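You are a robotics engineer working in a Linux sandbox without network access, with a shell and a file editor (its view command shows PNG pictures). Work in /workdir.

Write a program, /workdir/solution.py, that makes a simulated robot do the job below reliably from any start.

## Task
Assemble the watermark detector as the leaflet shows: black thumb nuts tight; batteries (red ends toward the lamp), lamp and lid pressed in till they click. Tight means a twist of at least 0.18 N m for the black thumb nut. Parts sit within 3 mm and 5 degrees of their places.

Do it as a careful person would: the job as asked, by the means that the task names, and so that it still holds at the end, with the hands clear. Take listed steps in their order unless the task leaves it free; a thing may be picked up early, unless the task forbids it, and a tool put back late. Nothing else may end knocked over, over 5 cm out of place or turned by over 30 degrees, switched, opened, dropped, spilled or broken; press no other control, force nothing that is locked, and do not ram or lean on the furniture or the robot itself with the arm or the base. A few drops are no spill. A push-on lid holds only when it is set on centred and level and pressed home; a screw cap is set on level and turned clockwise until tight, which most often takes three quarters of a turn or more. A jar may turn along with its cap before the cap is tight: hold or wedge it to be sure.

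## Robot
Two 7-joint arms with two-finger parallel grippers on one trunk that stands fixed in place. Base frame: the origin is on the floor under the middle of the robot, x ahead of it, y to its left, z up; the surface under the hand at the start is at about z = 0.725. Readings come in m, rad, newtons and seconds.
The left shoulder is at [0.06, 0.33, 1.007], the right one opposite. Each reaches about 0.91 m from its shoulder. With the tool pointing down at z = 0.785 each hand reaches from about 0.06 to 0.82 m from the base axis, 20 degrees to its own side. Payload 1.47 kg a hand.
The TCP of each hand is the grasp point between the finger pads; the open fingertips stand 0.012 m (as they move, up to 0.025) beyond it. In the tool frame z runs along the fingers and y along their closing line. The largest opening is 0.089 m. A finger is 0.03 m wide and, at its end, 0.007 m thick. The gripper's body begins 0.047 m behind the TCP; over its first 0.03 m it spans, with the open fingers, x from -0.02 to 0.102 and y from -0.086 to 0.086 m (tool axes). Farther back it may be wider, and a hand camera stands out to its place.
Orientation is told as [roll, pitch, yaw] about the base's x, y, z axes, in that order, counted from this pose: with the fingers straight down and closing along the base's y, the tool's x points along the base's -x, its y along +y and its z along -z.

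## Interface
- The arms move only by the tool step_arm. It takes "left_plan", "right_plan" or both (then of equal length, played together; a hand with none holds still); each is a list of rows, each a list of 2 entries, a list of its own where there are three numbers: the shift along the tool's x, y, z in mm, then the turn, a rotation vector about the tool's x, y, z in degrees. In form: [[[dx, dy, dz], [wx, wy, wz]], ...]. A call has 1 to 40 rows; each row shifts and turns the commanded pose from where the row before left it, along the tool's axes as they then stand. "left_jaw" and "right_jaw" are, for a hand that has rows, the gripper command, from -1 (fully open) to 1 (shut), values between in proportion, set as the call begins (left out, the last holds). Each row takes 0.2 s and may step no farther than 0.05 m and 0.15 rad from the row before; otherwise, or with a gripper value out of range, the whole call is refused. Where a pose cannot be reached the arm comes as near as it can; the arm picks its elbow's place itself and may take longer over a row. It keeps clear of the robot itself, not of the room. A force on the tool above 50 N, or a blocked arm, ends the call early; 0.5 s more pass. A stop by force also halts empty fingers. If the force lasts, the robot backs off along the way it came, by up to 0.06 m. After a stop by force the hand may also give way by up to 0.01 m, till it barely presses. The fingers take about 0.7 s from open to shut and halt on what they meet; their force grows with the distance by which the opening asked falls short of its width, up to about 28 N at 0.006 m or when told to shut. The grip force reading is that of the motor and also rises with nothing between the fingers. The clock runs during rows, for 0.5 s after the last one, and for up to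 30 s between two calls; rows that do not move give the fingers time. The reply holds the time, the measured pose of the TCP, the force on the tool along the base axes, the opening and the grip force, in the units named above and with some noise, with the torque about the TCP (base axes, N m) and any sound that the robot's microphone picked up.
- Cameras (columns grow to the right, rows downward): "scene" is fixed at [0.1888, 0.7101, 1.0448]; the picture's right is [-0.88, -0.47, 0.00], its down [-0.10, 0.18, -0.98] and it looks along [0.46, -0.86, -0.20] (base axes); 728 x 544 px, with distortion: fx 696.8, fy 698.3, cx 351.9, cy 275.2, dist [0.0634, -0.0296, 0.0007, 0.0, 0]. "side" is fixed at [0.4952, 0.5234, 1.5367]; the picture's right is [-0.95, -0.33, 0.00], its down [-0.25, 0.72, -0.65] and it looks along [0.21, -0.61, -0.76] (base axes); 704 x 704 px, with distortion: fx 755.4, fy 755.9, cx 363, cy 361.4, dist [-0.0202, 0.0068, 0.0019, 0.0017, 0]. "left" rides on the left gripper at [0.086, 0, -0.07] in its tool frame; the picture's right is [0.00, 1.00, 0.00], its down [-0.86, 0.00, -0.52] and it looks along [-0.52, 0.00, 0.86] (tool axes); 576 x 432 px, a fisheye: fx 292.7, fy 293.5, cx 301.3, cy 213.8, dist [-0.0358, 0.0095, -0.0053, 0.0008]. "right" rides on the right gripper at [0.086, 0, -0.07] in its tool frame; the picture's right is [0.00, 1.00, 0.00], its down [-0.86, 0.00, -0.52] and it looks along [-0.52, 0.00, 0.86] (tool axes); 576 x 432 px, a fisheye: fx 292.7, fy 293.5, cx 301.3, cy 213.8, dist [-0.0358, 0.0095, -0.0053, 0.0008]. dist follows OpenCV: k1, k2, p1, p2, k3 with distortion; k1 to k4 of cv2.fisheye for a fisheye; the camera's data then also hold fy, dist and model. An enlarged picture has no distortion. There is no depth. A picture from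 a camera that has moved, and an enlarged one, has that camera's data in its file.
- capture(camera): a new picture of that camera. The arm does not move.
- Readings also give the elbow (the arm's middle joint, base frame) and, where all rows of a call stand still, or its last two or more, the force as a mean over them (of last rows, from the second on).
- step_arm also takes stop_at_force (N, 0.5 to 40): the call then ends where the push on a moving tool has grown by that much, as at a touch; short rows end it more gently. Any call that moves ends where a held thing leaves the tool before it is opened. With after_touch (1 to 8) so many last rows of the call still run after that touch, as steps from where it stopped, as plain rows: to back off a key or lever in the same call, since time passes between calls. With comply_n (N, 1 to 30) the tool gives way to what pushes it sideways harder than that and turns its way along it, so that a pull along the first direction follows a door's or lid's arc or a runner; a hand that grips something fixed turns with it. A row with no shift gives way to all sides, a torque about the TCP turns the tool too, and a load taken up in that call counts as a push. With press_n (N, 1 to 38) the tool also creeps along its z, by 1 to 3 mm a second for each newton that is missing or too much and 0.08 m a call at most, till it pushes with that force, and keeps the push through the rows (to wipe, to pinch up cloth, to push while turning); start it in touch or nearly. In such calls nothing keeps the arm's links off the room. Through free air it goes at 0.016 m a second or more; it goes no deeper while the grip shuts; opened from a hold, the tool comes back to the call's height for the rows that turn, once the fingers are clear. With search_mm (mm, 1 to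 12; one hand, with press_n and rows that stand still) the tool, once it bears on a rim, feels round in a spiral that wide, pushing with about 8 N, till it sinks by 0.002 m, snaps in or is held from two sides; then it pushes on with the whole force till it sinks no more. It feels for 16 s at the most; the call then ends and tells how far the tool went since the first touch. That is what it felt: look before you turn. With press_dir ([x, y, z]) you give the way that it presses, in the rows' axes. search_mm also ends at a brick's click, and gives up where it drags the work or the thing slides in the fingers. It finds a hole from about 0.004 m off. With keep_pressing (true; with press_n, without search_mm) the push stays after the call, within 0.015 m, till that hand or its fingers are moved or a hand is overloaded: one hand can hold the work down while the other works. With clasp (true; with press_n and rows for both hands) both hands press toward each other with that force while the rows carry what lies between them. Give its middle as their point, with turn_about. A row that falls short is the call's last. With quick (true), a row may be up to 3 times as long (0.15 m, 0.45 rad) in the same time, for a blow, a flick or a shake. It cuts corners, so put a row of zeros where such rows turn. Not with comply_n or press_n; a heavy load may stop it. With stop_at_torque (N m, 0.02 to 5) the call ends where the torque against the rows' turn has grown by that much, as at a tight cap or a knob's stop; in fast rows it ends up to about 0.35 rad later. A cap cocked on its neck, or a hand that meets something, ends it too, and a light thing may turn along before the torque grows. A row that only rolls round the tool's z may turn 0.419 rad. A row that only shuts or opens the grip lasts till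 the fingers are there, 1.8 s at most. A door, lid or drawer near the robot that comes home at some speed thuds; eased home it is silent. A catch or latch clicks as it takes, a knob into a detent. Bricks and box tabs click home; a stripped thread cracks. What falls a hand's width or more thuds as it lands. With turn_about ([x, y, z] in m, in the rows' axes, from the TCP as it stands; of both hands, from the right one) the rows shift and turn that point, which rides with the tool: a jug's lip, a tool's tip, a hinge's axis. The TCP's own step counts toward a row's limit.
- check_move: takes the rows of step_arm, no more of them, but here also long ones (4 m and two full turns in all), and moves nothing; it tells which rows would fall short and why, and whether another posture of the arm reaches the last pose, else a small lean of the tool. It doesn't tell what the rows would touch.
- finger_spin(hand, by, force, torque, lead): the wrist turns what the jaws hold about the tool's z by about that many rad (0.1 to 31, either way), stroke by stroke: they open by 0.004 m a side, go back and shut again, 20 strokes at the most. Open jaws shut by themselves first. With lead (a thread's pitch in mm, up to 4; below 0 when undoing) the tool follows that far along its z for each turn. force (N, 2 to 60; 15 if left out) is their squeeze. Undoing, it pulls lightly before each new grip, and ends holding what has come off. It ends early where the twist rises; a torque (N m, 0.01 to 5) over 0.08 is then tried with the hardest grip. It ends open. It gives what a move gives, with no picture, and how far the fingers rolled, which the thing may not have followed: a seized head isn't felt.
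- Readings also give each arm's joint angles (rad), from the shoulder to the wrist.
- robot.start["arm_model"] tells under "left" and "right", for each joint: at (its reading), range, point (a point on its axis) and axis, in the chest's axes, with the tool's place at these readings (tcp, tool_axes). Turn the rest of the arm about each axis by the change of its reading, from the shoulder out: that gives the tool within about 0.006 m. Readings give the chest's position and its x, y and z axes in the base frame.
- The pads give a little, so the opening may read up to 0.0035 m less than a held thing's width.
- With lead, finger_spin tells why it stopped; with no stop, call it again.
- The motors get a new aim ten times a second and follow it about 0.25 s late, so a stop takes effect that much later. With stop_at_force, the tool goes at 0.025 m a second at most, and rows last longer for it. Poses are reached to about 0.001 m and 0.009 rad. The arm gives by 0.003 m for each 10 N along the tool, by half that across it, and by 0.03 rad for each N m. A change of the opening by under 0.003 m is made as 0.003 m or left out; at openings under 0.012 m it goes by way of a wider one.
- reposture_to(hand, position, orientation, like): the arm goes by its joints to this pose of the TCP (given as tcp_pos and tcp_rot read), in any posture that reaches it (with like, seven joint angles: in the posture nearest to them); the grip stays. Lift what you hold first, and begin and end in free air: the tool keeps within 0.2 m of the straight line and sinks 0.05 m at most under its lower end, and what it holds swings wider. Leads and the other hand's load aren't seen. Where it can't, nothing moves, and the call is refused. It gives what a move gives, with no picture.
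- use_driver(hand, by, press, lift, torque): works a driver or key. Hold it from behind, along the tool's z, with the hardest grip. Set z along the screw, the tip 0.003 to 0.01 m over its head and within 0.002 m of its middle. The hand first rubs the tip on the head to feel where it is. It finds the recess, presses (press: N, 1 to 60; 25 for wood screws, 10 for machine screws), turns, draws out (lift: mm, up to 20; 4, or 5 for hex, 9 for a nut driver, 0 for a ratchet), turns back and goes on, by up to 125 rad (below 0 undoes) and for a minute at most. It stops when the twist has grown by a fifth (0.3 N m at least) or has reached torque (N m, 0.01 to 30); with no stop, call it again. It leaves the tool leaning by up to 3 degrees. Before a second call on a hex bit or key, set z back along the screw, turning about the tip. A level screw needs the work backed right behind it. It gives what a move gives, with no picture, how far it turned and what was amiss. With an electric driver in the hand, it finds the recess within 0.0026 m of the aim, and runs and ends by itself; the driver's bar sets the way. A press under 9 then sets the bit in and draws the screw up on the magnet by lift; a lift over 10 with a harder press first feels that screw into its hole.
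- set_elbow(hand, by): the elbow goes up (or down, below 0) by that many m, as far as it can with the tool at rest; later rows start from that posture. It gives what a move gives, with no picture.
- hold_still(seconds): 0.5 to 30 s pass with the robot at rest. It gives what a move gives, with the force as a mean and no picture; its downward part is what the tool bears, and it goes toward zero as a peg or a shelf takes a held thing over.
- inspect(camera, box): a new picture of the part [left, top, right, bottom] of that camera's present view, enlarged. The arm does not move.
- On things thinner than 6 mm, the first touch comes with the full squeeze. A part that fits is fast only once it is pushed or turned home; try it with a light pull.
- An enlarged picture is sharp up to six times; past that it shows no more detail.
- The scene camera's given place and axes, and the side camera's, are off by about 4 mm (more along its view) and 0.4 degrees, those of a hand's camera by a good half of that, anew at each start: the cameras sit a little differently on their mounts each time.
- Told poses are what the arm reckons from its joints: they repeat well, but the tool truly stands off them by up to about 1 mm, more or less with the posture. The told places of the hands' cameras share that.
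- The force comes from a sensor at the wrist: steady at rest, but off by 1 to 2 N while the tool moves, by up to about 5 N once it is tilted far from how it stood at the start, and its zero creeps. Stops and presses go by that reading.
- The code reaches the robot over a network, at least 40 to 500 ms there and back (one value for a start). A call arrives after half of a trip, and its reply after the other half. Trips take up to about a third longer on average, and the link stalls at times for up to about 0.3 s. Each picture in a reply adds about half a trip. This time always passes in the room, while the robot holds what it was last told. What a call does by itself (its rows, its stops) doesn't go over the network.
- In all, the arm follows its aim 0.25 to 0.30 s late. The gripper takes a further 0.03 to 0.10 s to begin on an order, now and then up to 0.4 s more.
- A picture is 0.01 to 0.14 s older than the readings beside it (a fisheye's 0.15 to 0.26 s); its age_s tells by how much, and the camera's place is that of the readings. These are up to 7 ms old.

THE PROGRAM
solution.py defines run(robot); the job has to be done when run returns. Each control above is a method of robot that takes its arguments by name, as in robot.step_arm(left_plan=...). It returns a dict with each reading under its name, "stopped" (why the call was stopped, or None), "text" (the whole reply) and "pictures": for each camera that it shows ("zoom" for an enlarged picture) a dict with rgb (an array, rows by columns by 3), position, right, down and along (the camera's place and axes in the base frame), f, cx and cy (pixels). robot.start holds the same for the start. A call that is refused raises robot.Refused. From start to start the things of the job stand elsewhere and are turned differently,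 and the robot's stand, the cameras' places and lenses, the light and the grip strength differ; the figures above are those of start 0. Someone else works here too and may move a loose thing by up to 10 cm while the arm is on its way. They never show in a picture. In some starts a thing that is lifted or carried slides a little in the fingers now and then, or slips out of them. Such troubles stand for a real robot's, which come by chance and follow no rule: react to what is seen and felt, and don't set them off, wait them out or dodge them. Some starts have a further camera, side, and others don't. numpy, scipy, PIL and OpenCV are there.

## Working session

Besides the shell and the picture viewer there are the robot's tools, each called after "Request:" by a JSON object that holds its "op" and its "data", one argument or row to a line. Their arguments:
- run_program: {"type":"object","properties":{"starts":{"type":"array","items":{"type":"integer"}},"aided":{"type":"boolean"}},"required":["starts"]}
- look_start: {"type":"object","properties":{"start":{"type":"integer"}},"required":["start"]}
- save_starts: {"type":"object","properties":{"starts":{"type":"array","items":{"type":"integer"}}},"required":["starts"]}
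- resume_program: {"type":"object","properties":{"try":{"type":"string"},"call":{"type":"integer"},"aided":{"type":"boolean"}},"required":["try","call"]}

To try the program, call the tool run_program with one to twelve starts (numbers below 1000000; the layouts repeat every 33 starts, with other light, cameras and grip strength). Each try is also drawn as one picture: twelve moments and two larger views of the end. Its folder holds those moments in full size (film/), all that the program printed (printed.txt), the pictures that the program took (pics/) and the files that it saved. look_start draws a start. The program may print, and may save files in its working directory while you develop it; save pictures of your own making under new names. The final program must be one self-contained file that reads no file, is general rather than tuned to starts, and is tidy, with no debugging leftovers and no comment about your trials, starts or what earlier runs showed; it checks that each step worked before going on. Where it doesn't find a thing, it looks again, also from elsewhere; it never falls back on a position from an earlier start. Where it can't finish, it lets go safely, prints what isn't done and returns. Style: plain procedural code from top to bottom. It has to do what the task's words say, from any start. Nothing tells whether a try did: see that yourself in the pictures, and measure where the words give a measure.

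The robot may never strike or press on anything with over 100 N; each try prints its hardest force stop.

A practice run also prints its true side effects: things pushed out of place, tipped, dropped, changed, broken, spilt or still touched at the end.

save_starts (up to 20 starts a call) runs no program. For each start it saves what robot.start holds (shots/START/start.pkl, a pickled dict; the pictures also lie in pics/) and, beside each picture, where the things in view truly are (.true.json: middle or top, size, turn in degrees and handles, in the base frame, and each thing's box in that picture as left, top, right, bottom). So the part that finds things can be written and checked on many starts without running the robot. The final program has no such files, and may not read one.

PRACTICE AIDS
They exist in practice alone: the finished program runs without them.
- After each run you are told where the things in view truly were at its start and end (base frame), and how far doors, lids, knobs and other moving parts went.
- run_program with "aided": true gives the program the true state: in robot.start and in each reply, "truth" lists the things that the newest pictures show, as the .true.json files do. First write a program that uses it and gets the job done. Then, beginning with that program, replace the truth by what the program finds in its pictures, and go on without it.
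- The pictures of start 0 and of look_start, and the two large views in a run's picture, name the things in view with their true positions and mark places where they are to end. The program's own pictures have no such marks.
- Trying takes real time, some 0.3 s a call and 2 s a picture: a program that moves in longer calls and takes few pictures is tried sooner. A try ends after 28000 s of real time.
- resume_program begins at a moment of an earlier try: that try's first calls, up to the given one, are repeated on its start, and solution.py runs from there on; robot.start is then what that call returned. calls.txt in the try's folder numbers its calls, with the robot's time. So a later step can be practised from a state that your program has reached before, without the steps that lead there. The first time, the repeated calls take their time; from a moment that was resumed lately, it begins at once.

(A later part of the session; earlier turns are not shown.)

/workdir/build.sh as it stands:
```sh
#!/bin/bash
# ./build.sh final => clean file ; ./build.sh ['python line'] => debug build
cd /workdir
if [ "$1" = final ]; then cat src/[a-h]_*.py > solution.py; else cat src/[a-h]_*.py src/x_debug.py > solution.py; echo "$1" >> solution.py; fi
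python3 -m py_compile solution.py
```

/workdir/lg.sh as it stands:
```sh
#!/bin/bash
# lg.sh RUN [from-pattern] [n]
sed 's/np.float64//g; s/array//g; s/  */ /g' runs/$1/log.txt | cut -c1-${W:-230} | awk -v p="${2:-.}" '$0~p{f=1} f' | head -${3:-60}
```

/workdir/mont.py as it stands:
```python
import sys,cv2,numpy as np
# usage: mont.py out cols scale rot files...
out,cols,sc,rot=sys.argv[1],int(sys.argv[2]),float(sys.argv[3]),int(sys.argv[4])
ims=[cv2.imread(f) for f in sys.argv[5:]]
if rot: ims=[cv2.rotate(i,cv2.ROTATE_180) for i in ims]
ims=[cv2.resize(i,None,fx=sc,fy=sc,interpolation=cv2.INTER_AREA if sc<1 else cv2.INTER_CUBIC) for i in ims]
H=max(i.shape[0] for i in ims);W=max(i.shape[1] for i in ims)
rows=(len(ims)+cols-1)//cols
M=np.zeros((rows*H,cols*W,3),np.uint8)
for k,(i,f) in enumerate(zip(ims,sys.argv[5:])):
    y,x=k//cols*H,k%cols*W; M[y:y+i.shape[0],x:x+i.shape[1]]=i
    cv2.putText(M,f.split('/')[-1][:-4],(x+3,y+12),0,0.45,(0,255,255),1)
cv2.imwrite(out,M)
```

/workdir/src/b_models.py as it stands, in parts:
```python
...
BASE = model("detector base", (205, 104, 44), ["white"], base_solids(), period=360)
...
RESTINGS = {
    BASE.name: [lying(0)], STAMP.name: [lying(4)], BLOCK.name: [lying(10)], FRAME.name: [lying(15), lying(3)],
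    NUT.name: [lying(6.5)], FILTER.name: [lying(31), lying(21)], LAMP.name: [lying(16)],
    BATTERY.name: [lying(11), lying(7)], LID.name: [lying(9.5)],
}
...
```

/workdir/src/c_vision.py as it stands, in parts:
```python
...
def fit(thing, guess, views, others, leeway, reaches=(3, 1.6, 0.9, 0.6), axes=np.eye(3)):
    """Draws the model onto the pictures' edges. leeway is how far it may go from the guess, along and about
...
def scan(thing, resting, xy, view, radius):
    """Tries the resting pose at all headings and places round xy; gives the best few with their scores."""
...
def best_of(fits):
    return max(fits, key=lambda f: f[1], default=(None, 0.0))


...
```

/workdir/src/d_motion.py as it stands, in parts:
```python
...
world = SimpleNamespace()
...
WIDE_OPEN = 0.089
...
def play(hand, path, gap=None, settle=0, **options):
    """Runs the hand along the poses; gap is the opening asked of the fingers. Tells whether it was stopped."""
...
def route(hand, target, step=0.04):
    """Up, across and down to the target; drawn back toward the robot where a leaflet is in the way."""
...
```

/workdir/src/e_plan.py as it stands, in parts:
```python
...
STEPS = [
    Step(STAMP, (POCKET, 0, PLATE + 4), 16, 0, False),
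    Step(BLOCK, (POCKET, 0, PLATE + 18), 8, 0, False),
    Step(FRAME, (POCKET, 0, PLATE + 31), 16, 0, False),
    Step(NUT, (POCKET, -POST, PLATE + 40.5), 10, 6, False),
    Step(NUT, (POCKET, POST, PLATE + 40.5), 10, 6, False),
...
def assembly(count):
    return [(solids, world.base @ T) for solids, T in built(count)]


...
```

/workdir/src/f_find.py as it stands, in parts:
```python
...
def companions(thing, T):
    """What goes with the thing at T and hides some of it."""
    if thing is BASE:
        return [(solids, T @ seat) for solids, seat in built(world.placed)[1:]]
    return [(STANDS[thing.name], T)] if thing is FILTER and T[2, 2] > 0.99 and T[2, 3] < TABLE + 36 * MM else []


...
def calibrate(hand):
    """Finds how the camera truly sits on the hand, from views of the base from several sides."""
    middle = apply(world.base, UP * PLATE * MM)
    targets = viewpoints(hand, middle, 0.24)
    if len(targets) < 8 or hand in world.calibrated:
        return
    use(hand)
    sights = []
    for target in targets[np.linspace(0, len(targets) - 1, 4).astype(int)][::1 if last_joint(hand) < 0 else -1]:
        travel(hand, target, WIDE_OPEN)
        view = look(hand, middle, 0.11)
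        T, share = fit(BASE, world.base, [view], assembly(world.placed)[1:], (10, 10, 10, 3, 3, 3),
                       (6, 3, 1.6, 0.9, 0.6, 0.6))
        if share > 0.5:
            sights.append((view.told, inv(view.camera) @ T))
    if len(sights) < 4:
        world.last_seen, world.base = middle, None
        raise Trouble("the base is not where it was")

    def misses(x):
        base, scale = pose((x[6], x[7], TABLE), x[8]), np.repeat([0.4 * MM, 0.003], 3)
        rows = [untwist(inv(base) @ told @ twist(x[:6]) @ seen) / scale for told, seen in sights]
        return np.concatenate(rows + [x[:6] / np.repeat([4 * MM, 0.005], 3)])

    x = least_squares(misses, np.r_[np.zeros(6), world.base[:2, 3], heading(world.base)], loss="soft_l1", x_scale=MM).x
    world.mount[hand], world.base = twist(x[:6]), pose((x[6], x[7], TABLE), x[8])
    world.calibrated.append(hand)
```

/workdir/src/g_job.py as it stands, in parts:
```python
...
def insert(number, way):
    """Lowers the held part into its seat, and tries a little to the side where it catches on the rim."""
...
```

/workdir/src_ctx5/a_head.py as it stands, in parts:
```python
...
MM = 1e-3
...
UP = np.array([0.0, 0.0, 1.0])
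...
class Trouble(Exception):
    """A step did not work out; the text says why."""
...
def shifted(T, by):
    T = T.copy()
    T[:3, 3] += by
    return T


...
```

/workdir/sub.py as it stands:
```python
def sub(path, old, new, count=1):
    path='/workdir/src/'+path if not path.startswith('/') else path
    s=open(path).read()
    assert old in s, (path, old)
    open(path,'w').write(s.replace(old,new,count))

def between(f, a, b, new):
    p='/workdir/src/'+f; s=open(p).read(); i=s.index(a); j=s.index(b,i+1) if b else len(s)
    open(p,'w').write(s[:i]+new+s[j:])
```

View /tmp/m.png

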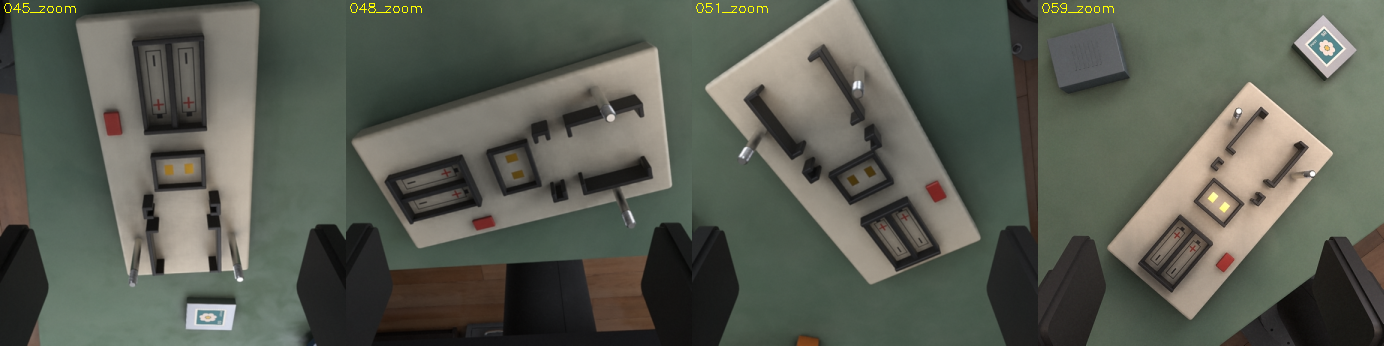

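```bash
cd /workdir; python3 - <<'EOF'
import sys; sys.path.insert(0,'/workdir')
from sub import sub, between
sub('f_find.py','''        T, share = fit(BASE, world.base, [view], assembly(world.placed)[1:], (10, 10, 10, 3, 3, 3),
                       (6, 3, 1.6, 0.9, 0.6, 0.6))
''','''        guesses = [world.base] + [T for T, _ in scan(BASE, RESTINGS[BASE.name][0], middle[:2], view, 25 * MM)]
        T, share = best_of(fit(BASE, guess, [view], companions(BASE, guess), (10, 10, 10, 3, 3, 3),
                               (6, 3, 1.6, 0.9, 0.6, 0.6)) for guess in guesses)
''')
EOF
./lg.sh 030_start82 "STEP 7" 70 | grep -v "play\|calibrated\|measure" | cut -c1-200; ./lg.sh 030_start67 "." 400 | grep -B4 -A6 "stamp plate is not" | cut -c1-200
```

```text
[802 #481] STEP 7 battery
[802 #481] CHECKPOINT 7 call 481
[802 #481] way ('left', (0.28), 'w', 50, 'grip', ([ 0. , -1.69, 22.73, -119.28, -119.28, -15.7 ]), 'part', ([607.67, 314.88, 732. ]), 'goal', None)
[807 #483] sight v077_sight battery [0.85 0.88 0.82] at [609.2 316.07 736.12] -101 base None
[814 #487] closed tcp [605.8 316.7 755.4] F [-0.3, 0.3, -0.6] T [-0.04, -0.08, -0.01] gap 0.05 gf 27.8 j7 0.38
[828 #496] lowered True (0.0094,) tcp [438.3 74.8 778.5] F [-0.6, 0.3, -0.5] T [-0.03, -0.03, 0.0] gap 0.05 gf 27.4 j7 -0.80 [ 0.16 -0.45 4.03 -0.12 -0.32 -0.15]
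[834 #500] seat_height 3.9455 v081_seat battery [0.85 0.85 0.85] at [435.76 74.58 758.13] -78 base 0.83
[844 #503] lowered True (0.0206, 20, 0.001) tcp [436.4 74.4 784.2] F [-1.0, 0.8, 0.6] T [-0.01, -0.05, 0.0] gap 0.0 gf 22.7 j7 -0.83 
[846 #504] STEP 8 battery
[846 #504] CHECKPOINT 8 call 504
[846 #504] way ('left', (0.99), 'w', 50, 'grip', ([ 0. , -2.07, 24.09, -110.41, -110.41, -29.58]), 'part', ([658.55, 304.76, 732. ]), 'goal', None)
[850 #506] sight FAILED v082_sight battery [0.82 0.89 0.9 0.89] at [659.74 306.59 734.74] -101 base None
[850 #506] PRINT Trouble: the battery lies otherwise than it seemed
[856 #509] STEP 8 battery
[856 #509] way ('left', (0.97), 'w', 50, 'grip', ([ -0. , -2.07, 24.09, -110.41, -110.41, -29.58]), 'part', ([660.02, 306.63, 735.97]), 'goal', None)
[859 #511] sight v083_sight battery [0.89 0.87 0.88] at [660.14 306.35 735.93] -101 base None
[866 #515] closed tcp [657.8 307.1 759.9] F [-0.2, 0.2, -0.5] T [-0.03, -0.08, -0.01] gap 0.05 gf 27.8 j7 0.55
[886 #529] lowered True (0.0094,) tcp [464.2 80.4 781. ] F [-0.2, 0.2, -1.3] T [-0.07, -0.07, -0.01] gap 0.05 gf 28.1 j7 -0.74 [-0.16 -0.08 4.95 -0.18 0.05 -0.12]
[892 #533] seat_height 4.9308 v087_seat battery [0.91 0.91 0.9 ] at [454.27 78.45 758.93] -78 base 0.86
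[903 #536] lowered True (0.0206, 20, 0.001) tcp [456.4 78. 784.2] F [0.0, -0.1, 0.2] T [-0.03, -0.13, -0.01] gap 0.0 gf 20.7 j7 0.74 
[905 #537] STEP 9 grey battery lid
[905 #537] CHECKPOINT 9 call 537
[905 #537] way ('left', (0.11), 'w', 47, 'grip', ([ -0. , 0. , 19.55, 0. , 180.01, 0. ]), 'part', ([638.57, 34.05, 734.5 ]), 'goal', None)
[908 #539] sight v088_sight grey battery lid [0.87 0.97 0.87] at [642.04 35.57 733.99] 67 base None
[915 #543] closed tcp [642.5 35.5 754.4] F [-0.3, 0.5, -1.0] T [-0.06, -0.06, 0.0] gap 0.0469 gf 27.7 j7 1.41
[942 #558] lowered True (0.0175,) tcp [444.9 76.3 779. ] F [-1.2, 0.5, 0.2] T [0.02, -0.06, -0.01] gap 0.0469 gf 27.5 j7 -2.22 [-0.26 0.36 2.35 0.18 -0.3 -0.09]
[947 #562] seat_height 1.4965 v092_seat grey battery lid [0.94 0.94] at [446.07 76.92 758.08] -78 base 0.95
[955 #565] lowered True (0.0175, 20, 0.001) tcp [446.3 76. 789.1] F [-1.4, 0.7, 1.6] T [0.04, -0.08, 0.0] gap 0.0 gf 21.6 j7 -2.26 
[957 #566] PRINT The detector is assembled.
[960 #567] real seconds 967.3902
[95 #65] CHECKPOINT 0 call 65
[95 #65] way ('right', (0.57), 'w', 40, 'grip', ([ 0. , -0. , 21.39, 127.29, -127.29, -0. ]), 'part', ([ 572.55, -268.4 , 729. ]), 'goal', None)
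[95 #65] calibrated right ['right'] [-0.54 1.69 2.45 -0.04 0.01 0.01]
[104 #67] sight FAILED v043_sight stamp plate [0. 0.03] at [ 554.43 -280.25 729.03] 91 base None
[104 #67] PRINT Trouble: the stamp plate is not where it was
[109 #70] STEP 0 stamp plate
[112 #72] wide v044_wide
[112 #73] recognise v045_rec stamp plate [0.86] at [ 498.38 -282.67 728.51] 91 base None
[112 #73] FOUND stamp plate [ 498.38 -282.67 729. ] 91
[112 #73] way ('right', (0.56), 'w', 40, 'grip', ([ 0. , -0. , 21.39, 127.29, -127.29, -0. ]), 'part', ([ 498.38, -282.67, 729. ]), 'goal', None)
[112 #73] calibrated right ['right'] [-0.54 1.69 2.45 -0.04 0.01 0.01]
```

```bash
cd /workdir; for f in runs/02[2-6]*/log.txt runs/030*/log.txt; do grep -B3 "left the tool" $f | grep -i "closed\|play" | sed 's/np.float64//g; s/array//g; s/  */ /g' | cut -c1-170 | sed "s|^|$(basename $(dirname $f)) |"; done | head -30
```

```text
022_start24 [780 #439] play left 1 {'stop_at_torque': 0.6} tcp [507.9 136.3 809.5] F [-3.8, 1.6, 6.0] T [0.07, 0.02, 0.14] gap 0.0264 j7 -1.17 []
022_start24 [782 #440] play left 1 {'stop_at_torque': 0.6} tcp [507.2 137.3 809. ] F [-7.0, 4.1, 8.3] T [0.17, 0.07, 0.09] gap 0.0249 j7 -0.83 []
022_start24 [784 #441] play left 2 {'stop_at_torque': 0.6} tcp [507.7 135.5 806.7] F [-2.8, 0.4, 1.0] T [0.01, 0.09, 0.02] gap 0.0 j7 -0.42 []
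022_start24 [785 #442] play left 2 {'stop_at_torque': 0.6} tcp [507.8 136. 806.9] F [-2.3, 1.2, 0.3] T [0.03, 0.1, 0.01] gap 0.0 j7 -0.03 ['stopped in row 3 (left hand): the held thi
022_start24 [960 #539] play left 1 {'stop_at_torque': 0.6} tcp [537.3 136.3 805.8] F [-1.9, -3.3, 0.4] T [0.0, 0.14, 0.28] gap 0.0256 j7 0.16 []
022_start24 [961 #540] play left 1 {'stop_at_torque': 0.6} tcp [538.5 136.3 806.2] F [0.1, -4.7, -0.1] T [-0.09, 0.06, 0.07] gap 0.0256 j7 0.29 []
022_start24 [963 #541] play left 2 {'stop_at_torque': 0.6} tcp [539.7 136.5 807. ] F [1.1, -3.5, -0.1] T [-0.02, 0.03, 0.02] gap 0.0 j7 0.67 []
022_start24 [964 #542] play left 2 {'stop_at_torque': 0.6} tcp [538.9 136.4 806.6] F [0.3, -1.4, 0.2] T [0.0, 0.07, 0.0] gap 0.0 j7 1.05 ['stopped in row 3 (left hand): the held thin
022_start5 [553 #335] play right 1 {'stop_at_torque': 0.6} tcp [522.4 -53.2 805.7] F [0.1, -3.7, 0.5] T [0.01, 0.02, 0.04] gap 0.0256 j7 1.04 []
022_start5 [555 #336] play right 2 {'stop_at_torque': 0.6} tcp [521.7 -52.5 805.2] F [-0.6, -4.2, 0.2] T [0.02, 0.02, 0.11] gap 0.0252 j7 1.42 []
022_start5 [557 #337] play right 2 {'stop_at_torque': 0.6} tcp [522.7 -52.2 807.2] F [1.9, -3.1, 0.3] T [-0.03, 0.02, -0.01] gap 0.0 j7 1.81 []
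022_start5 [558 #338] play right 2 {'stop_at_torque': 0.6} tcp [521.4 -51.9 806.6] F [-0.5, -3.2, 0.2] T [-0.04, 0.02, 0.02] gap 0.0 j7 2.17 ['stopped in row 3 (right hand): the hel
022_start5 [859 #507] play left 1 {'stop_at_torque': 0.6} tcp [514.9 -26.1 806.8] F [-3.6, -0.3, -0.5] T [-0.09, 0.16, 0.08] gap 0.0256 j7 0.57 []
022_start5 [861 #508] play left 2 {'stop_at_torque': 0.6} tcp [515.2 -26.6 806.8] F [-2.8, -0.8, -0.5] T [-0.05, 0.2, -0.16] gap 0.026 j7 0.95 []
022_start5 [863 #509] play left 2 {'stop_at_torque': 0.6} tcp [514.6 -26. 806.4] F [-3.0, 0.0, -1.3] T [-0.1, 0.04, 0.08] gap 0.0244 j7 1.32 []
022_start5 [865 #510] play left 2 {'stop_at_torque': 0.6} tcp [514.9 -27. 807.7] F [-1.3, -0.3, -1.6] T [-0.1, 0.03, 0.01] gap 0.0 j7 1.68 ['stopped in row 4 (left hand): the held t
025_start0 [683 #420] closed tcp [498.3 -11.6 778.5] F [-0.5, 0.2, 0.4] T [-0.03, -0.06, 0.0] gap 0.0039 gf 25.8 j7 1.77
025_start0 [688 #422] play left 8 {} tcp [621. 14.3 846.5] F [-0.5, 0.5, 0.3] T [-0.08, -0.07, 0.01] gap 0.0 gf 22.6 j7 2.07 ['stopped in row 10 (left hand): the held thing left the
026_start10 [232 #141] closed tcp [ 669.6 -100.9 753. ] F [0.2, -0.3, 0.1] T [0.03, 0.03, 0.0] gap 0.0477 gf 27.5 j7 0.63
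026_start10 [234 #142] play right 5 {} tcp [ 669.9 -100.5 773.3] F [0.1, -0.3, 0.1] T [0.04, 0.01, 0.0] gap 0.0065 gf 2.8 j7 0.62 ['stopped in row 7 (right hand): the held thing left
026_start24 [684 #355] closed tcp [615.1 291.3 788.6] F [0.4, 0.0, 0.1] T [0.03, 0.06, 0.01] gap 0.004 gf 25.6 j7 -0.02
026_start24 [688 #357] play left 11 {} tcp [553.4 195.6 874.7] F [0.3, -0.1, -0.3] T [0.02, 0.07, 0.01] gap 0.0 gf 22.4 j7 0.19 ['stopped in row 6 (left hand): the held thing left th
030_start67 [180 #117] closed tcp [ 709.4 -319.1 752.9] F [0.0, 0.1, 0.4] T [-0.01, 0.0, 0.0] gap 0.0479 gf 27.6 j7 0.41
030_start67 [184 #119] play right 11 {} tcp [ 683.2 -246.1 874.8] F [0.1, -0.1, -0.1] T [0.02, 0.02, 0.0] gap 0.0 gf 22.5 j7 0.46 ['heard: thud', 'stopped in row 6 (right hand): the 
```

```bash
cd /workdir; cat > drop.py <<'EOF'
ATTEMPTS = 7
run_down = tighten = lambda *a: None
real_insert, DROPPED = insert, set()


def insert(number, way):
    if number in DROPPED or number not in DROP_STEPS:
        return real_insert(number, way)
    DROPPED.add(number)
    rng = np.random.default_rng(int(world.reading["clock"] * 1000))
    hand = way.hand
    path = route(hand, shifted(world.base @ way.seat @ inv(way.held), UP * (STEPS[number].rim + 30) * MM))
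    k = int(rng.uniform(0.15, 1.0) * len(path))
    play(hand, path[:k] or path[:1])
    play(hand, path[k:k + 2], min(way.width + 14 * MM, WIDE_OPEN), settle=2)
    play(hand, [], 0.0, settle=1)
    raise Trouble(f"FORCED DROP {way.part.thing.name} {k}/{len(path)}")
EOF
./build.sh "$(cat drop.py; echo 'DROP_STEPS=range(10)')"
```

```text
(no output)
```

Request:
{"op": "run_program", "data": {
  "starts": [69,71,73,92]
}}

```text
start 69: the program ran to its end; ended at 827 s after 393 calls; force stops 0; side effects: none; picture: runs/031_start69/film.png
truly, at the start (base frame, m): detector base middle [0.579, 0.066, 0.758], turned -151.0 degrees; stamp plate middle [0.526, -0.17, 0.729], turned -80.0 degrees; clear acrylic block middle [0.501, -0.288, 0.735], turned -63.0 degrees; blue clamp frame middle [0.634, -0.163, 0.74], turned -80.0 degrees; green filter slide middle [0.667, 0.214, 0.756], turned -92.0 degrees; black thumb nut middle [0.431, -0.022, 0.731], turned 10.0 degrees; black thumb nut middle [0.563, -0.335, 0.731], turned -175.0 degrees; orange lamp plug middle [0.561, 0.246, 0.741], turned -53.0 degrees; battery middle [0.621, 0.323, 0.736], turned -105.0 degrees; battery middle [0.672, 0.309, 0.736], turned -105.0 degrees; grey battery lid middle [0.406, 0.29, 0.734], turned 31.0 degrees; frame rest middle [0.634, -0.163, 0.731], turned -80.0 degrees; orange index tab middle [0.47, -0.405, 0.738], turned -99.0 degrees; purple index tab middle [0.545, -0.405, 0.738], turned -81.0 degrees; filter holder middle [0.667, 0.214, 0.735], turned -2.0 degrees; battery rest middle [0.646, 0.316, 0.729], turned -105.0 degrees
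truly, at the end (base frame, m): detector base middle [0.579, 0.066, 0.758], turned -151.0 degrees; stamp plate middle [0.524, 0.036, 0.751], turned 29.0 degrees; clear acrylic block middle [0.515, -0.105, 0.745], turned 60.0 degrees; blue clamp frame middle [0.634, -0.163, 0.74], turned -80.0 degrees; green filter slide middle [0.667, 0.214, 0.756], turned -92.0 degrees; black thumb nut middle [0.431, -0.022, 0.731], turned 10.0 degrees; black thumb nut middle [0.563, -0.335, 0.731], turned -175.0 degrees; orange lamp plug middle [0.561, 0.246, 0.741], turned -53.0 degrees; battery middle [0.621, 0.323, 0.736], turned -105.0 degrees; battery middle [0.672, 0.309, 0.736], turned -105.0 degrees; grey battery lid middle [0.406, 0.29, 0.734], turned 31.0 degrees; green index tab middle [0.47, -0.47, 0.738], turned -88.0 degrees; orange index tab middle [0.47, -0.405, 0.738], turned -99.0 degrees; comb rail middle [0.54, -0.543, 0.759], turned 0.0 degrees; red index tab middle [0.545, -0.47, 0.738], turned -83.0 degrees; purple index tab middle [0.545, -0.405, 0.738], turned -81.0 degrees
[97 p0] Trouble: FORCED DROP stamp plate 6/27
[226 p1] Trouble: FORCED DROP clear acrylic block 3/21
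[260 p1] Trouble: the clear acrylic block is not where it was
[328 p1] Trouble: the clear acrylic block is not where it was
[366 p1] Trouble: the clear acrylic block is not where it was
[558 p1] Trouble: no hand can take the clear acrylic block to its place
[690 p1] Trouble: no hand can take the clear acrylic block to its place
[817 p1] Trouble: no hand can take the clear acrylic block to its place
[817 p1] Not done: clear acrylic block, blue clamp frame, black thumb nut, black thumb nut, green filter slide, orange lamp plug, battery, battery, grey battery lid

start 71: the program ran to its end; ended at 408 s after 188 calls; force stops 0; side effects: none; picture: runs/031_start71/film.png
truly, at the start (base frame, m): detector base middle [0.475, 0.005, 0.758], turned -81.0 degrees; stamp plate middle [0.415, -0.196, 0.729], turned -87.0 degrees; clear acrylic block middle [0.542, -0.16, 0.735], turned -69.0 degrees; blue clamp frame middle [0.644, -0.098, 0.74], turned -109.0 degrees; green filter slide middle [0.645, 0.147, 0.756], turned -60.0 degrees; black thumb nut middle [0.678, -0.184, 0.731], turned 109.0 degrees; black thumb nut middle [0.57, -0.27, 0.731], turned 8.0 degrees; orange lamp plug middle [0.397, 0.185, 0.741], turned -95.0 degrees; battery middle [0.543, 0.323, 0.736], turned -86.0 degrees; battery middle [0.595, 0.327, 0.736], turned -86.0 degrees; grey battery lid middle [0.627, 0.022, 0.734], turned -21.0 degrees; frame rest middle [0.644, -0.098, 0.731], turned -109.0 degrees; orange index tab middle [0.42, -0.405, 0.738], turned -99.0 degrees; purple index tab middle [0.495, -0.405, 0.738], turned -81.0 degrees; battery rest middle [0.568, 0.325, 0.729], turned -86.0 degrees; filter holder middle [0.645, 0.147, 0.735], turned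 30.0 degrees
truly, at the end (base frame, m): detector base middle [0.475, 0.005, 0.758], turned -81.0 degrees; stamp plate middle [0.485, -0.057, 0.751], turned -81.0 degrees; clear acrylic block middle [0.485, -0.056, 0.765], turned 99.0 degrees; blue clamp frame middle [0.587, -0.087, 0.728], turned 158.0 degrees; green filter slide middle [0.645, 0.147, 0.756], turned -60.0 degrees; black thumb nut middle [0.678, -0.184, 0.731], turned 109.0 degrees; black thumb nut middle [0.57, -0.27, 0.731], turned 8.0 degrees; orange lamp plug middle [0.397, 0.185, 0.741], turned -95.0 degrees; battery middle [0.543, 0.323, 0.736], turned -86.0 degrees; battery middle [0.595, 0.327, 0.736], turned -86.0 degrees; grey battery lid middle [0.627, 0.022, 0.734], turned -21.0 degrees; green index tab middle [0.42, -0.47, 0.738], turned -88.0 degrees; orange index tab middle [0.42, -0.405, 0.738], turned -99.0 degrees; comb rail middle [0.49, -0.543, 0.759], turned 0.0 degrees; red index tab middle [0.495, -0.47, 0.738], turned -83.0 degrees; purple index tab middle [0.495, -0.405, 0.738], turned -81.0 degrees
[144 p0] Trouble: FORCED DROP stamp plate 1/10
[240 p1] Trouble: FORCED DROP clear acrylic block 6/10
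[333 p2] Trouble: FORCED DROP blue clamp frame 9/29
[353 p2] Trouble: no hand can take the blue clamp frame to its place
[380 p2] Trouble: no hand can take the blue clamp frame to its place
[384 p2] Trouble: no hand can take the blue clamp frame to its place
[389 p2] Trouble: no hand can take the blue clamp frame to its place
[394 p2] Trouble: no hand can take the blue clamp frame to its place
[399 p2] Trouble: no hand can take the blue clamp frame to its place
[399 p2] Not done: blue clamp frame, black thumb nut, black thumb nut, green filter slide, orange lamp plug, battery, battery, grey battery lid

start 73: the program ran to its end; ended at 183 s after 84 calls; force stops 0; side effects: none; picture: runs/031_start73/film.png
truly, at the start (base frame, m): detector base middle [0.554, 0.089, 0.758], turned -56.0 degrees; stamp plate middle [0.57, -0.079, 0.729], turned -93.0 degrees; clear acrylic block middle [0.574, -0.223, 0.735], turned -92.0 degrees; blue clamp frame middle [0.656, -0.156, 0.74], turned -82.0 degrees; green filter slide middle [0.744, 0.216, 0.756], turned -86.0 degrees; black thumb nut middle [0.69, -0.058, 0.731], turned 40.0 degrees; black thumb nut middle [0.682, -0.263, 0.731], turned -109.0 degrees; orange lamp plug middle [0.645, 0.237, 0.741], turned -78.0 degrees; battery middle [0.708, 0.327, 0.736], turned -88.0 degrees; battery middle [0.76, 0.329, 0.736], turned -88.0 degrees; grey battery lid middle [0.478, 0.312, 0.734], turned 16.0 degrees; filter holder middle [0.744, 0.216, 0.735], turned 4.0 degrees; battery rest middle [0.734, 0.328, 0.729], turned -88.0 degrees; orange index tab middle [0.52, -0.355, 0.738], turned -99.0 degrees; frame rest middle [0.656, -0.156, 0.731], turned -82.0 degrees
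truly, at the end (base frame, m): detector base middle [0.554, 0.089, 0.758], turned -56.0 degrees; stamp plate middle [0.58, 0.075, 0.764], turned -83.0 degrees; clear acrylic block middle [0.574, -0.223, 0.735], turned -92.0 degrees; blue clamp frame middle [0.656, -0.156, 0.74], turned -82.0 degrees; green filter slide middle [0.744, 0.216, 0.756], turned -86.0 degrees; black thumb nut middle [0.69, -0.058, 0.731], turned 40.0 degrees; black thumb nut middle [0.682, -0.263, 0.731], turned -109.0 degrees; orange lamp plug middle [0.645, 0.237, 0.741], turned -78.0 degrees; battery middle [0.708, 0.327, 0.736], turned -88.0 degrees; battery middle [0.76, 0.329, 0.736], turned -88.0 degrees; grey battery lid middle [0.478, 0.312, 0.734], turned 16.0 degrees; green index tab middle [0.52, -0.42, 0.738], turned -88.0 degrees; orange index tab middle [0.52, -0.355, 0.738], turned -99.0 degrees; comb rail middle [0.59, -0.493, 0.759], turned 0.0 degrees; comb rail middle [0.59, -0.537, 0.759], turned 0.0 degrees; red index tab middle [0.595, -0.42, 0.738], turned -83.0 degrees
[92 p0] Trouble: FORCED DROP stamp plate 9/11
[147 p0] Trouble: the fingers did not close on the stamp plate
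[155 p0] Trouble: the stamp plate lies otherwise than it seemed
[161 p0] Trouble: no hand can take the stamp plate to its place
[165 p0] Trouble: no hand can take the stamp plate to its place
[170 p0] Trouble: no hand can take the stamp plate to its place
[174 p0] Trouble: no hand can take the stamp plate to its place
[174 p0] Not done: stamp plate, clear acrylic block, blue clamp frame, black thumb nut, black thumb nut, green filter slide, orange lamp plug, battery, battery, grey battery lid

start 92: the program ran to its end; ended at 474 s after 235 calls; force stops 0; side effects: none; picture: runs/031_start92/film.png
truly, at the start (base frame, m): detector base middle [0.582, -0.09, 0.758], turned 179.0 degrees; stamp plate middle [0.407, -0.169, 0.729], turned -60.0 degrees; clear acrylic block middle [0.596, -0.389, 0.735], turned -82.0 degrees; blue clamp frame middle [0.625, -0.286, 0.74], turned -118.0 degrees; green filter slide middle [0.645, 0.02, 0.756], turned -93.0 degrees; black thumb nut middle [0.732, -0.36, 0.731], turned -52.0 degrees; black thumb nut middle [0.503, -0.407, 0.731], turned 15.0 degrees; orange lamp plug middle [0.542, 0.053, 0.741], turned -38.0 degrees; battery middle [0.651, 0.169, 0.736], turned -81.0 degrees; battery middle [0.702, 0.177, 0.736], turned -81.0 degrees; grey battery lid middle [0.453, 0.068, 0.734], turned 36.0 degrees; battery rest middle [0.676, 0.173, 0.729], turned -81.0 degrees; filter holder middle [0.645, 0.02, 0.735], turned -3.0 degrees; orange index tab middle [0.47, -0.505, 0.738], turned -99.0 degrees; purple index tab middle [0.545, -0.505, 0.738], turned -81.0 degrees; frame rest middle [0.625, -0.286, 0.731], turned -118.0 degrees
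truly, at the end (base frame, m): detector base middle [0.581, -0.089, 0.758], turned 179.0 degrees; stamp plate middle [0.519, -0.088, 0.751], turned -1.0 degrees; clear acrylic block middle [0.519, -0.087, 0.765], turned 179.0 degrees; blue clamp frame middle [0.52, -0.088, 0.778], turned 179.0 degrees; green filter slide middle [0.645, 0.02, 0.756], turned -93.0 degrees; black thumb nut middle [0.52, -0.051, 0.793], turned -143.0 degrees; black thumb nut middle [0.552, -0.173, 0.731], turned -152.0 degrees; orange lamp plug middle [0.542, 0.053, 0.741], turned -38.0 degrees; battery middle [0.651, 0.169, 0.736], turned -81.0 degrees; battery middle [0.702, 0.177, 0.736], turned -81.0 degrees; grey battery lid middle [0.453, 0.068, 0.734], turned 36.0 degrees; orange index tab middle [0.47, -0.505, 0.738], turned -99.0 degrees; green index tab middle [0.47, -0.57, 0.738], turned -88.0 degrees; purple index tab middle [0.545, -0.505, 0.738], turned -81.0 degrees; red index tab middle [0.545, -0.57, 0.738], turned -83.0 degrees; comb rail middle [0.54, -0.643, 0.759], turned 0.0 degrees
[101 p0] Trouble: FORCED DROP stamp plate 13/15
[159 p1] Trouble: FORCED DROP clear acrylic block 8/22
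[243 p2] Trouble: FORCED DROP blue clamp frame 4/26
[339 p3] Trouble: FORCED DROP black thumb nut 14/43
[413 p4] Trouble: FORCED DROP black thumb nut 16/26
[431 p4] Trouble: no hand can take the black thumb nut to its place
[444 p4] Trouble: no hand can take the black thumb nut to its place
[449 p4] Trouble: no hand can take the black thumb nut to its place
[454 p4] Trouble: no hand can take the black thumb nut to its place
[460 p4] Trouble: no hand can take the black thumb nut to its place
[465 p4] Trouble: no hand can take the black thumb nut to its place
[465 p4] Not done: black thumb nut, green filter slide, orange lamp plug, battery, battery, grey battery lid
```

```bash
cd /workdir; for r in 69 71 73 92; do echo "== $r"; ./lg.sh 031_start$r "FORCED" 1000 | grep "fathom\|FORCED\|sight\|Trouble\|way N\|ASIDE" | sed 's/PRINT Trouble://; s/_fathom//g; s/clear acrylic//; s/base None//' | cut -c1-165 | awk '!(/way None/ && n++>1) && !(/no hand/ && m++>0)' | head -32; done
```

```text
== 69
[97 #51]  FORCED DROP stamp plate 6/27
[114 #60] fathom ['v030', 'v031'] stamp plate [ 527.2 -145.3] score 0.7975 (([ 525.39, -146.05, 729. ]), 'up', ([0., 0., 1.]), 'heading', 113)
[139 #62] sight v032_sight stamp plate [0.83 0.83] at [ 525.06 -146.27 729.06] 113 
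[210 #108] sight v040_sight  block [0.7 0.75] at [ 500.38 -288. 734.42] 117 
[226 #118]  FORCED DROP  block 3/21
[244 #127] fathom ['v042', 'v043']  block [ 505. -300.3] score 0.4951 (([ 507.55, -296.32, 745. ]), 'up', ([1., 0., 0.]), 'heading', 116)
[260 #129] sight FAILED v044_sight  block [0.28 0.33 0.31 0.33 0.27 0.33 0.33 0.31 0.33 0.27 0.33 0.28] at [ 508.06 -296.57 743.81] 113 
[260 #129]  the  block is not where it was
[281 #138] fathom ['v046', 'v047']  block [ 500. -298.82] score 0.4253 (([ 507.83, -296.15, 745. ]), 'up', ([1., 0., 0.]), 'heading', -64)
[309 #144] fathom ['v049', 'v050']  block [ 492.5 -296.32] score 0.5352 (([ 507.43, -296.21, 745. ]), 'up', ([1., 0., 0.]), 'heading', 116)
[328 #146] sight FAILED v051_sight  block [0.29 0.33 0.31 0.33 0.33 0.33 0.33 0.31 0.33 0.32 0.33] at [ 507.86 -296.93 743.76] 111 
[328 #146]  the  block is not where it was
[349 #155] fathom ['v053', 'v054']  block [ 500. -301.21] score 0.4786 (([ 507.71, -296.22, 745. ]), 'up', ([1., 0., 0.]), 'heading', 116)
[366 #157] sight FAILED v055_sight  block [0.24 0.32 0.3 0.33 0.29 0.33 0.31 0.3 0.33 0.29 0.33 0.27] at [ 507.97 -296.72 743.73] 112 
[366 #157]  the  block is not where it was
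[387 #166] fathom ['v057', 'v058']  block [ 500. -301.22] score 0.419 (([ 507.52, -296.2 , 745. ]), 'up', ([1., 0., 0.]), 'heading', 116)
[410 #172] fathom ['v060', 'v061']  block [ 492.5 -296.22] score 0.5359 (([ 507.59, -295.98, 745. ]), 'up', ([1., 0., 0.]), 'heading', -64)
[428 #174] sight v062_sight  block [0.98 0.97 0.97] at [ 507.57 -295.44 744.83] -73 
[460 #187] sight v063_sight  block [0.65 0.76 0.78 0.64] at [ 514.22 -104.92 743.64] -169 
[479 #198] sight v064_sight  block [0.68 0.72 0.72] at [ 515.94 -105.77 743.46] -165 
[500 #210] sight v065_sight  block [0.64 0.72 0.71 0.64] at [ 515.55 -104.45 743.67] -180 
[521 #222] sight v066_sight  block [0.64 0.71 0.71 0.64] at [ 516.08 -105.79 743.42] -161 
[541 #233] sight v067_sight  block [0.64 0.72 0.72 0.64] at [ 516.08 -104.53 743.37] -166 
[558 #242]  no hand can take the  block to its place
[566 #247] sight v068_sight  block [0.64 0.7 0.7 0.64] at [ 514.69 -105.53 743.84] 179 
[586 #258] sight v069_sight  block [0.62 0.69 0.69 0.63] at [ 514.96 -105.48 743.35] -167 
[609 #271] sight v070_sight  block [0.64 0.68 0.68] at [ 516.5 -105.56 743.47] -166 
[628 #282] sight v071_sight  block [0.63 0.72 0.72 0.63] at [ 515.52 -104.72 743.46] -162 
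[651 #295] sight v072_sight  block [0.65 0.73 0.73 0.65] at [ 515.68 -106.15 743.63] -159 
[672 #307] sight v073_sight  block [0.64 0.76 0.76 0.64] at [ 514.85 -104.86 743.69] -180 
[698 #322] sight v074_sight  block [0.65 0.72 0.72 0.65] at [ 516.64 -105.22 743.06] -138 
[718 #333] sight v075_sight  block [0.63 0.71 0.71 0.63] at [ 516.17 -104.84 743.32] -168 
== 71
[144 #76]  FORCED DROP stamp plate 1/10
[162 #85] fathom ['v046', 'v047'] stamp plate [ 417.5 -195.7] score 0.8714 (([ 414.73, -196.09, 729. ]), 'up', ([0., 0., 1.]), 'heading', 95)
[184 #87] sight v048_sight stamp plate [0.83 0.83] at [ 414.74 -196.09 729.31] 95 
[224 #110] sight v053_sight  block [0.45 0.82 0.83] at [ 541.67 -159.81 734.83] 111 
[240 #119]  FORCED DROP  block 6/10
[259 #128] fathom ['v055', 'v056']  block [ 440. -179.9] score 0.8599 (([ 445.07, -181.87, 735. ]), 'up', ([0., 0., 1.]), 'heading', 128)
[274 #130] sight v057_sight  block [0.79 0.79] at [ 445.03 -181.96 734.93] 128 
[314 #150] sight v062_sight blue clamp frame [0.99 0.99 0.99] at [643.71 -98.3 739.94] 71 
[333 #160]  FORCED DROP blue clamp frame 9/29
[353 #169] fathom ['v064', 'v065'] blue clamp frame [585.7 -92.1] score 0.9368 (([586.99, -87.5 , 728. ]), 'up', ([0., 0., 1.]), 'heading', 158)
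[353 #169] way None
[353 #169] way None
[353 #169]  no hand can take the blue clamp frame to its place
== 73
[92 #47]  FORCED DROP stamp plate 9/11
[115 #57] fathom ['v025', 'v026'] stamp plate [582.1 58.2] score 0.6043 (([584.62, 54.87, 763.46]), 'up', ([ 0.24, -0.29, 0.93]), 'heading', 103)
[141 #60] sight v027_sight stamp plate [0.91 0.93] at [585.22 55.52 762.05] 103 
[147 #63]  the fingers did not close on the stamp plate
[155 #68] sight FAILED v028_sight stamp plate [0.1 0.67 0.24 0.3 0.24 0.28 0.22 0.64] at [579.34 75.44 762.7 ] 98 
[155 #68]  the stamp plate lies otherwise than it seemed
[161 #71] way None
[161 #71] way None
[161 #71]  no hand can take the stamp plate to its place
== 92
[101 #59]  FORCED DROP stamp plate 13/15
[119 #68] fathom ['v039', 'v040'] stamp plate [522.2 -86.2] score 0.6306 (([521.1 , -88. , 753.26]), 'up', ([0.02, 0.04, 1. ]), 'heading', -1)
[145 #72] sight v042_sight  block [0.84 0.88] at [ 595.1 -389.82 734.39] 98 
[159 #80]  FORCED DROP  block 8/22
[176 #89] fathom ['v044', 'v045']  block [ 534.7 -253.1] score 0.748 (([ 536.03, -254.48, 735. ]), 'up', ([0., 0., 1.]), 'heading', 124)
[189 #91] sight v046_sight  block [0.78 0.8 ] at [ 535.51 -254.63 734.13] 124 
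[229 #115] sight v051_sight blue clamp frame [0.95 0.93 0.95] at [ 625.33 -286.69 740.19] 62 
[243 #123]  FORCED DROP blue clamp frame 4/26
[260 #132] fathom ['v053', 'v054'] blue clamp frame [ 607.7 -266.5] score 0.844 (([ 616.58, -271.01, 740. ]), 'up', ([0., 0., 1.]), 'heading', 72)
[283 #134] sight v055_sight blue clamp frame [0.96 0.96] at [ 616.24 -271.03 740.17] 72 
[324 #158] sight v060_sight black thumb nut [0.85 0.85] at [ 503.65 -406.96 731.32] -0 
[339 #166]  FORCED DROP black thumb nut 14/43
[348 #171] sight v061_sight black thumb nut [0.91 0.91] at [ 731.9 -360.43 731.42] -0 
[396 #197] sight v067_sight black thumb nut [0.83 0.78] at [ 508.55 -303.75 731.47] -0 
[413 #207]  FORCED DROP black thumb nut 16/26
[431 #216] fathom ['v069', 'v070'] black thumb nut [ 553.5 -173.7] score 0.7233 (([ 552.55, -173.68, 731.5 ]), 'up', ([ 0., 0., -1.]), 'heading', -4)
[431 #216] way None
[431 #216] way None
[431 #216]  no hand can take the black thumb nut to its place
```

```bash
cd /workdir; python3 mont.py /tmp/m.png 4 0.6 0 runs/031_start73/v02[5-8]*.jpg runs/031_start92/v069*.jpg runs/031_start92/v070*.jpg runs/031_start69/v06[03]*.jpg; ./lg.sh 031_start73 "v025" 8 | cut -c1-220;  ./lg.sh 031_start69 "v060" 22 | grep -v calibrated | cut -c1-200
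```

```text
[115 #57] fathom ['v025_fathom', 'v026_fathom'] stamp plate [582.1 58.2] score 0.6043 (([584.62, 54.87, 763.46]), 'up', ([ 0.24, -0.29, 0.93]), 'heading', 103)
[115 #57] FOUND stamp plate [584.62 54.87 763.46] 103
[115 #57] way ('right', (9.05), 'w', 40, 'grip', ([ 0. , -5.23, 27.96, 119.28, -119.28, 15.7 ]), 'part', ([584.62, 54.87, 763.46]), 'goal', (([485., -35.]), 180))
[115 #57] calibrated right ['right'] [ 0.15 0.3 -0.59 -0.08 -0.02 -0.02]
[141 #60] sight v027_sight stamp plate [0.91 0.93] at [585.22 55.52 762.05] 103 base None
[147 #63] play right 0 {} tcp [583.3 47.7 791.2] F [-0.5, -0.5, 0.3] T [0.04, -0.04, 0.01] gap 0.0 gf 21.9 j7 1.27 ['stopped in row 1 (right hand): the held thing left the tool; the commanded pose is now the measured one
[147 #63] PRINT Trouble: the fingers did not close on the stamp plate
[152 #66] STEP 0 stamp plate
[410 #172] fathom ['v060_fathom', 'v061_fathom'] clear acrylic block [ 492.5 -296.22] score 0.5359 (([ 507.59, -295.98, 745. ]), 'up', ([1., 0., 0.]), 'heading', -64)
[410 #172] FOUND clear acrylic block [ 507.59 -295.98 745. ] -64
[410 #172] way ('right', (37.06), 'w', 48, 'grip', ([ 29.92, -0. , 0. , -127.29, 0. , 127.29]), 'part', ([ 507.59, -295.98, 745. ]), 'goal', (([ 515., -105.]), 60))
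[428 #174] sight v062_sight clear acrylic block [0.98 0.97 0.97] at [ 507.57 -295.44 744.83] -73 base None
[438 #180] closed tcp [ 508.4 -295.6 775.6] F [-0.6, 0.3, 2.8] T [-0.02, 0.03, 0.0] gap 0.0479 gf 27.6 j7 1.44
[450 #183] play right 12 {'stop_at_force': 4} tcp [ 514.1 -104.8 781.9] F [0.3, 0.4, 0.7] T [-0.04, 0.11, -0.01] gap 0.0479 gf 28.1 j7 -0.16 ['stopped in row 8 (right hand): the force on the tool chan
[450 #183] lowered True (0.035, 4, 0.003) tcp [ 514.1 -104.8 781.9] F [0.3, 0.4, 0.7] T [-0.04, 0.11, -0.01] gap 0.0479 gf 28.1 j7 -0.16 
[454 #185] way ('right', (37.06), 'w', 20, 'grip', ([ 31.99, 0. , 0. , -69.29, -69.29, 69.29]), 'part', ([ 513.83, -105.09, 745. ]), 'goal', (([ 515., -105.]), 60))
[460 #187] sight v063_sight clear acrylic block [0.65 0.76 0.78 0.64] at [ 514.22 -104.92 743.64] -169 base None
[467 #191] closed tcp [ 513.7 -105. 777.5] F [0.3, 0.3, 0.8] T [-0.03, 0.06, -0.01] gap 0.0201 gf 27.9 j7 -1.57
[474 #194] play right 12 {'stop_at_force': 4} tcp [ 515.4 -105.7 777.4] F [0.3, 0.3, 0.8] T [-0.02, 0.05, 0.0] gap 0.0201 gf 27.5 j7 -1.57 ['stopped in row 11 (right hand): the force on the tool chang
[474 #194] lowered True (0.035, 4, 0.003) tcp [ 515.4 -105.7 777.4] F [0.3, 0.3, 0.8] T [-0.02, 0.05, 0.0] gap 0.0201 gf 27.5 j7 -1.57 
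[477 #196] way ('right', (37.06), 'w', 20, 'grip', ([ 31.99, 0. , 0. , -69.29, -69.29, 69.29]), 'part', ([ 515.3 , -105.57, 745. ]), 'goal', (([ 515., -105.]), 60))
[479 #198] sight v064_sight clear acrylic block [0.68 0.72 0.72] at [ 515.94 -105.77 743.46] -165 base None
[488 #203] closed tcp [ 514.7 -105.3 777.1] F [0.2, 0.5, -0.3] T [-0.06, 0.03, -0.01] gap 0.0201 gf 28.2 j7 -1.57
[494 #206] play right 12 {'stop_at_force': 4} tcp [ 514.8 -104.1 777. ] F [0.4, 0.2, 0.6] T [-0.1, 0.02, -0.02] gap 0.0201 gf 28.3 j7 -1.57 ['stopped in row 11 (right hand): the force on the tool chan
[494 #206] lowered True (0.035, 4, 0.003) tcp [ 514.8 -104.1 777. ] F [0.4, 0.2, 0.6] T [-0.1, 0.02, -0.02] gap 0.0201 gf 28.3 j7 -1.57 
[498 #208] way ('right', (37.06), 'w', 20, 'grip', ([ 31.99, 0. , 0. , -69.29, -69.29, 69.29]), 'part', ([ 515.25, -104.47, 745. ]), 'goal', (([ 515., -105.]), 60))
```

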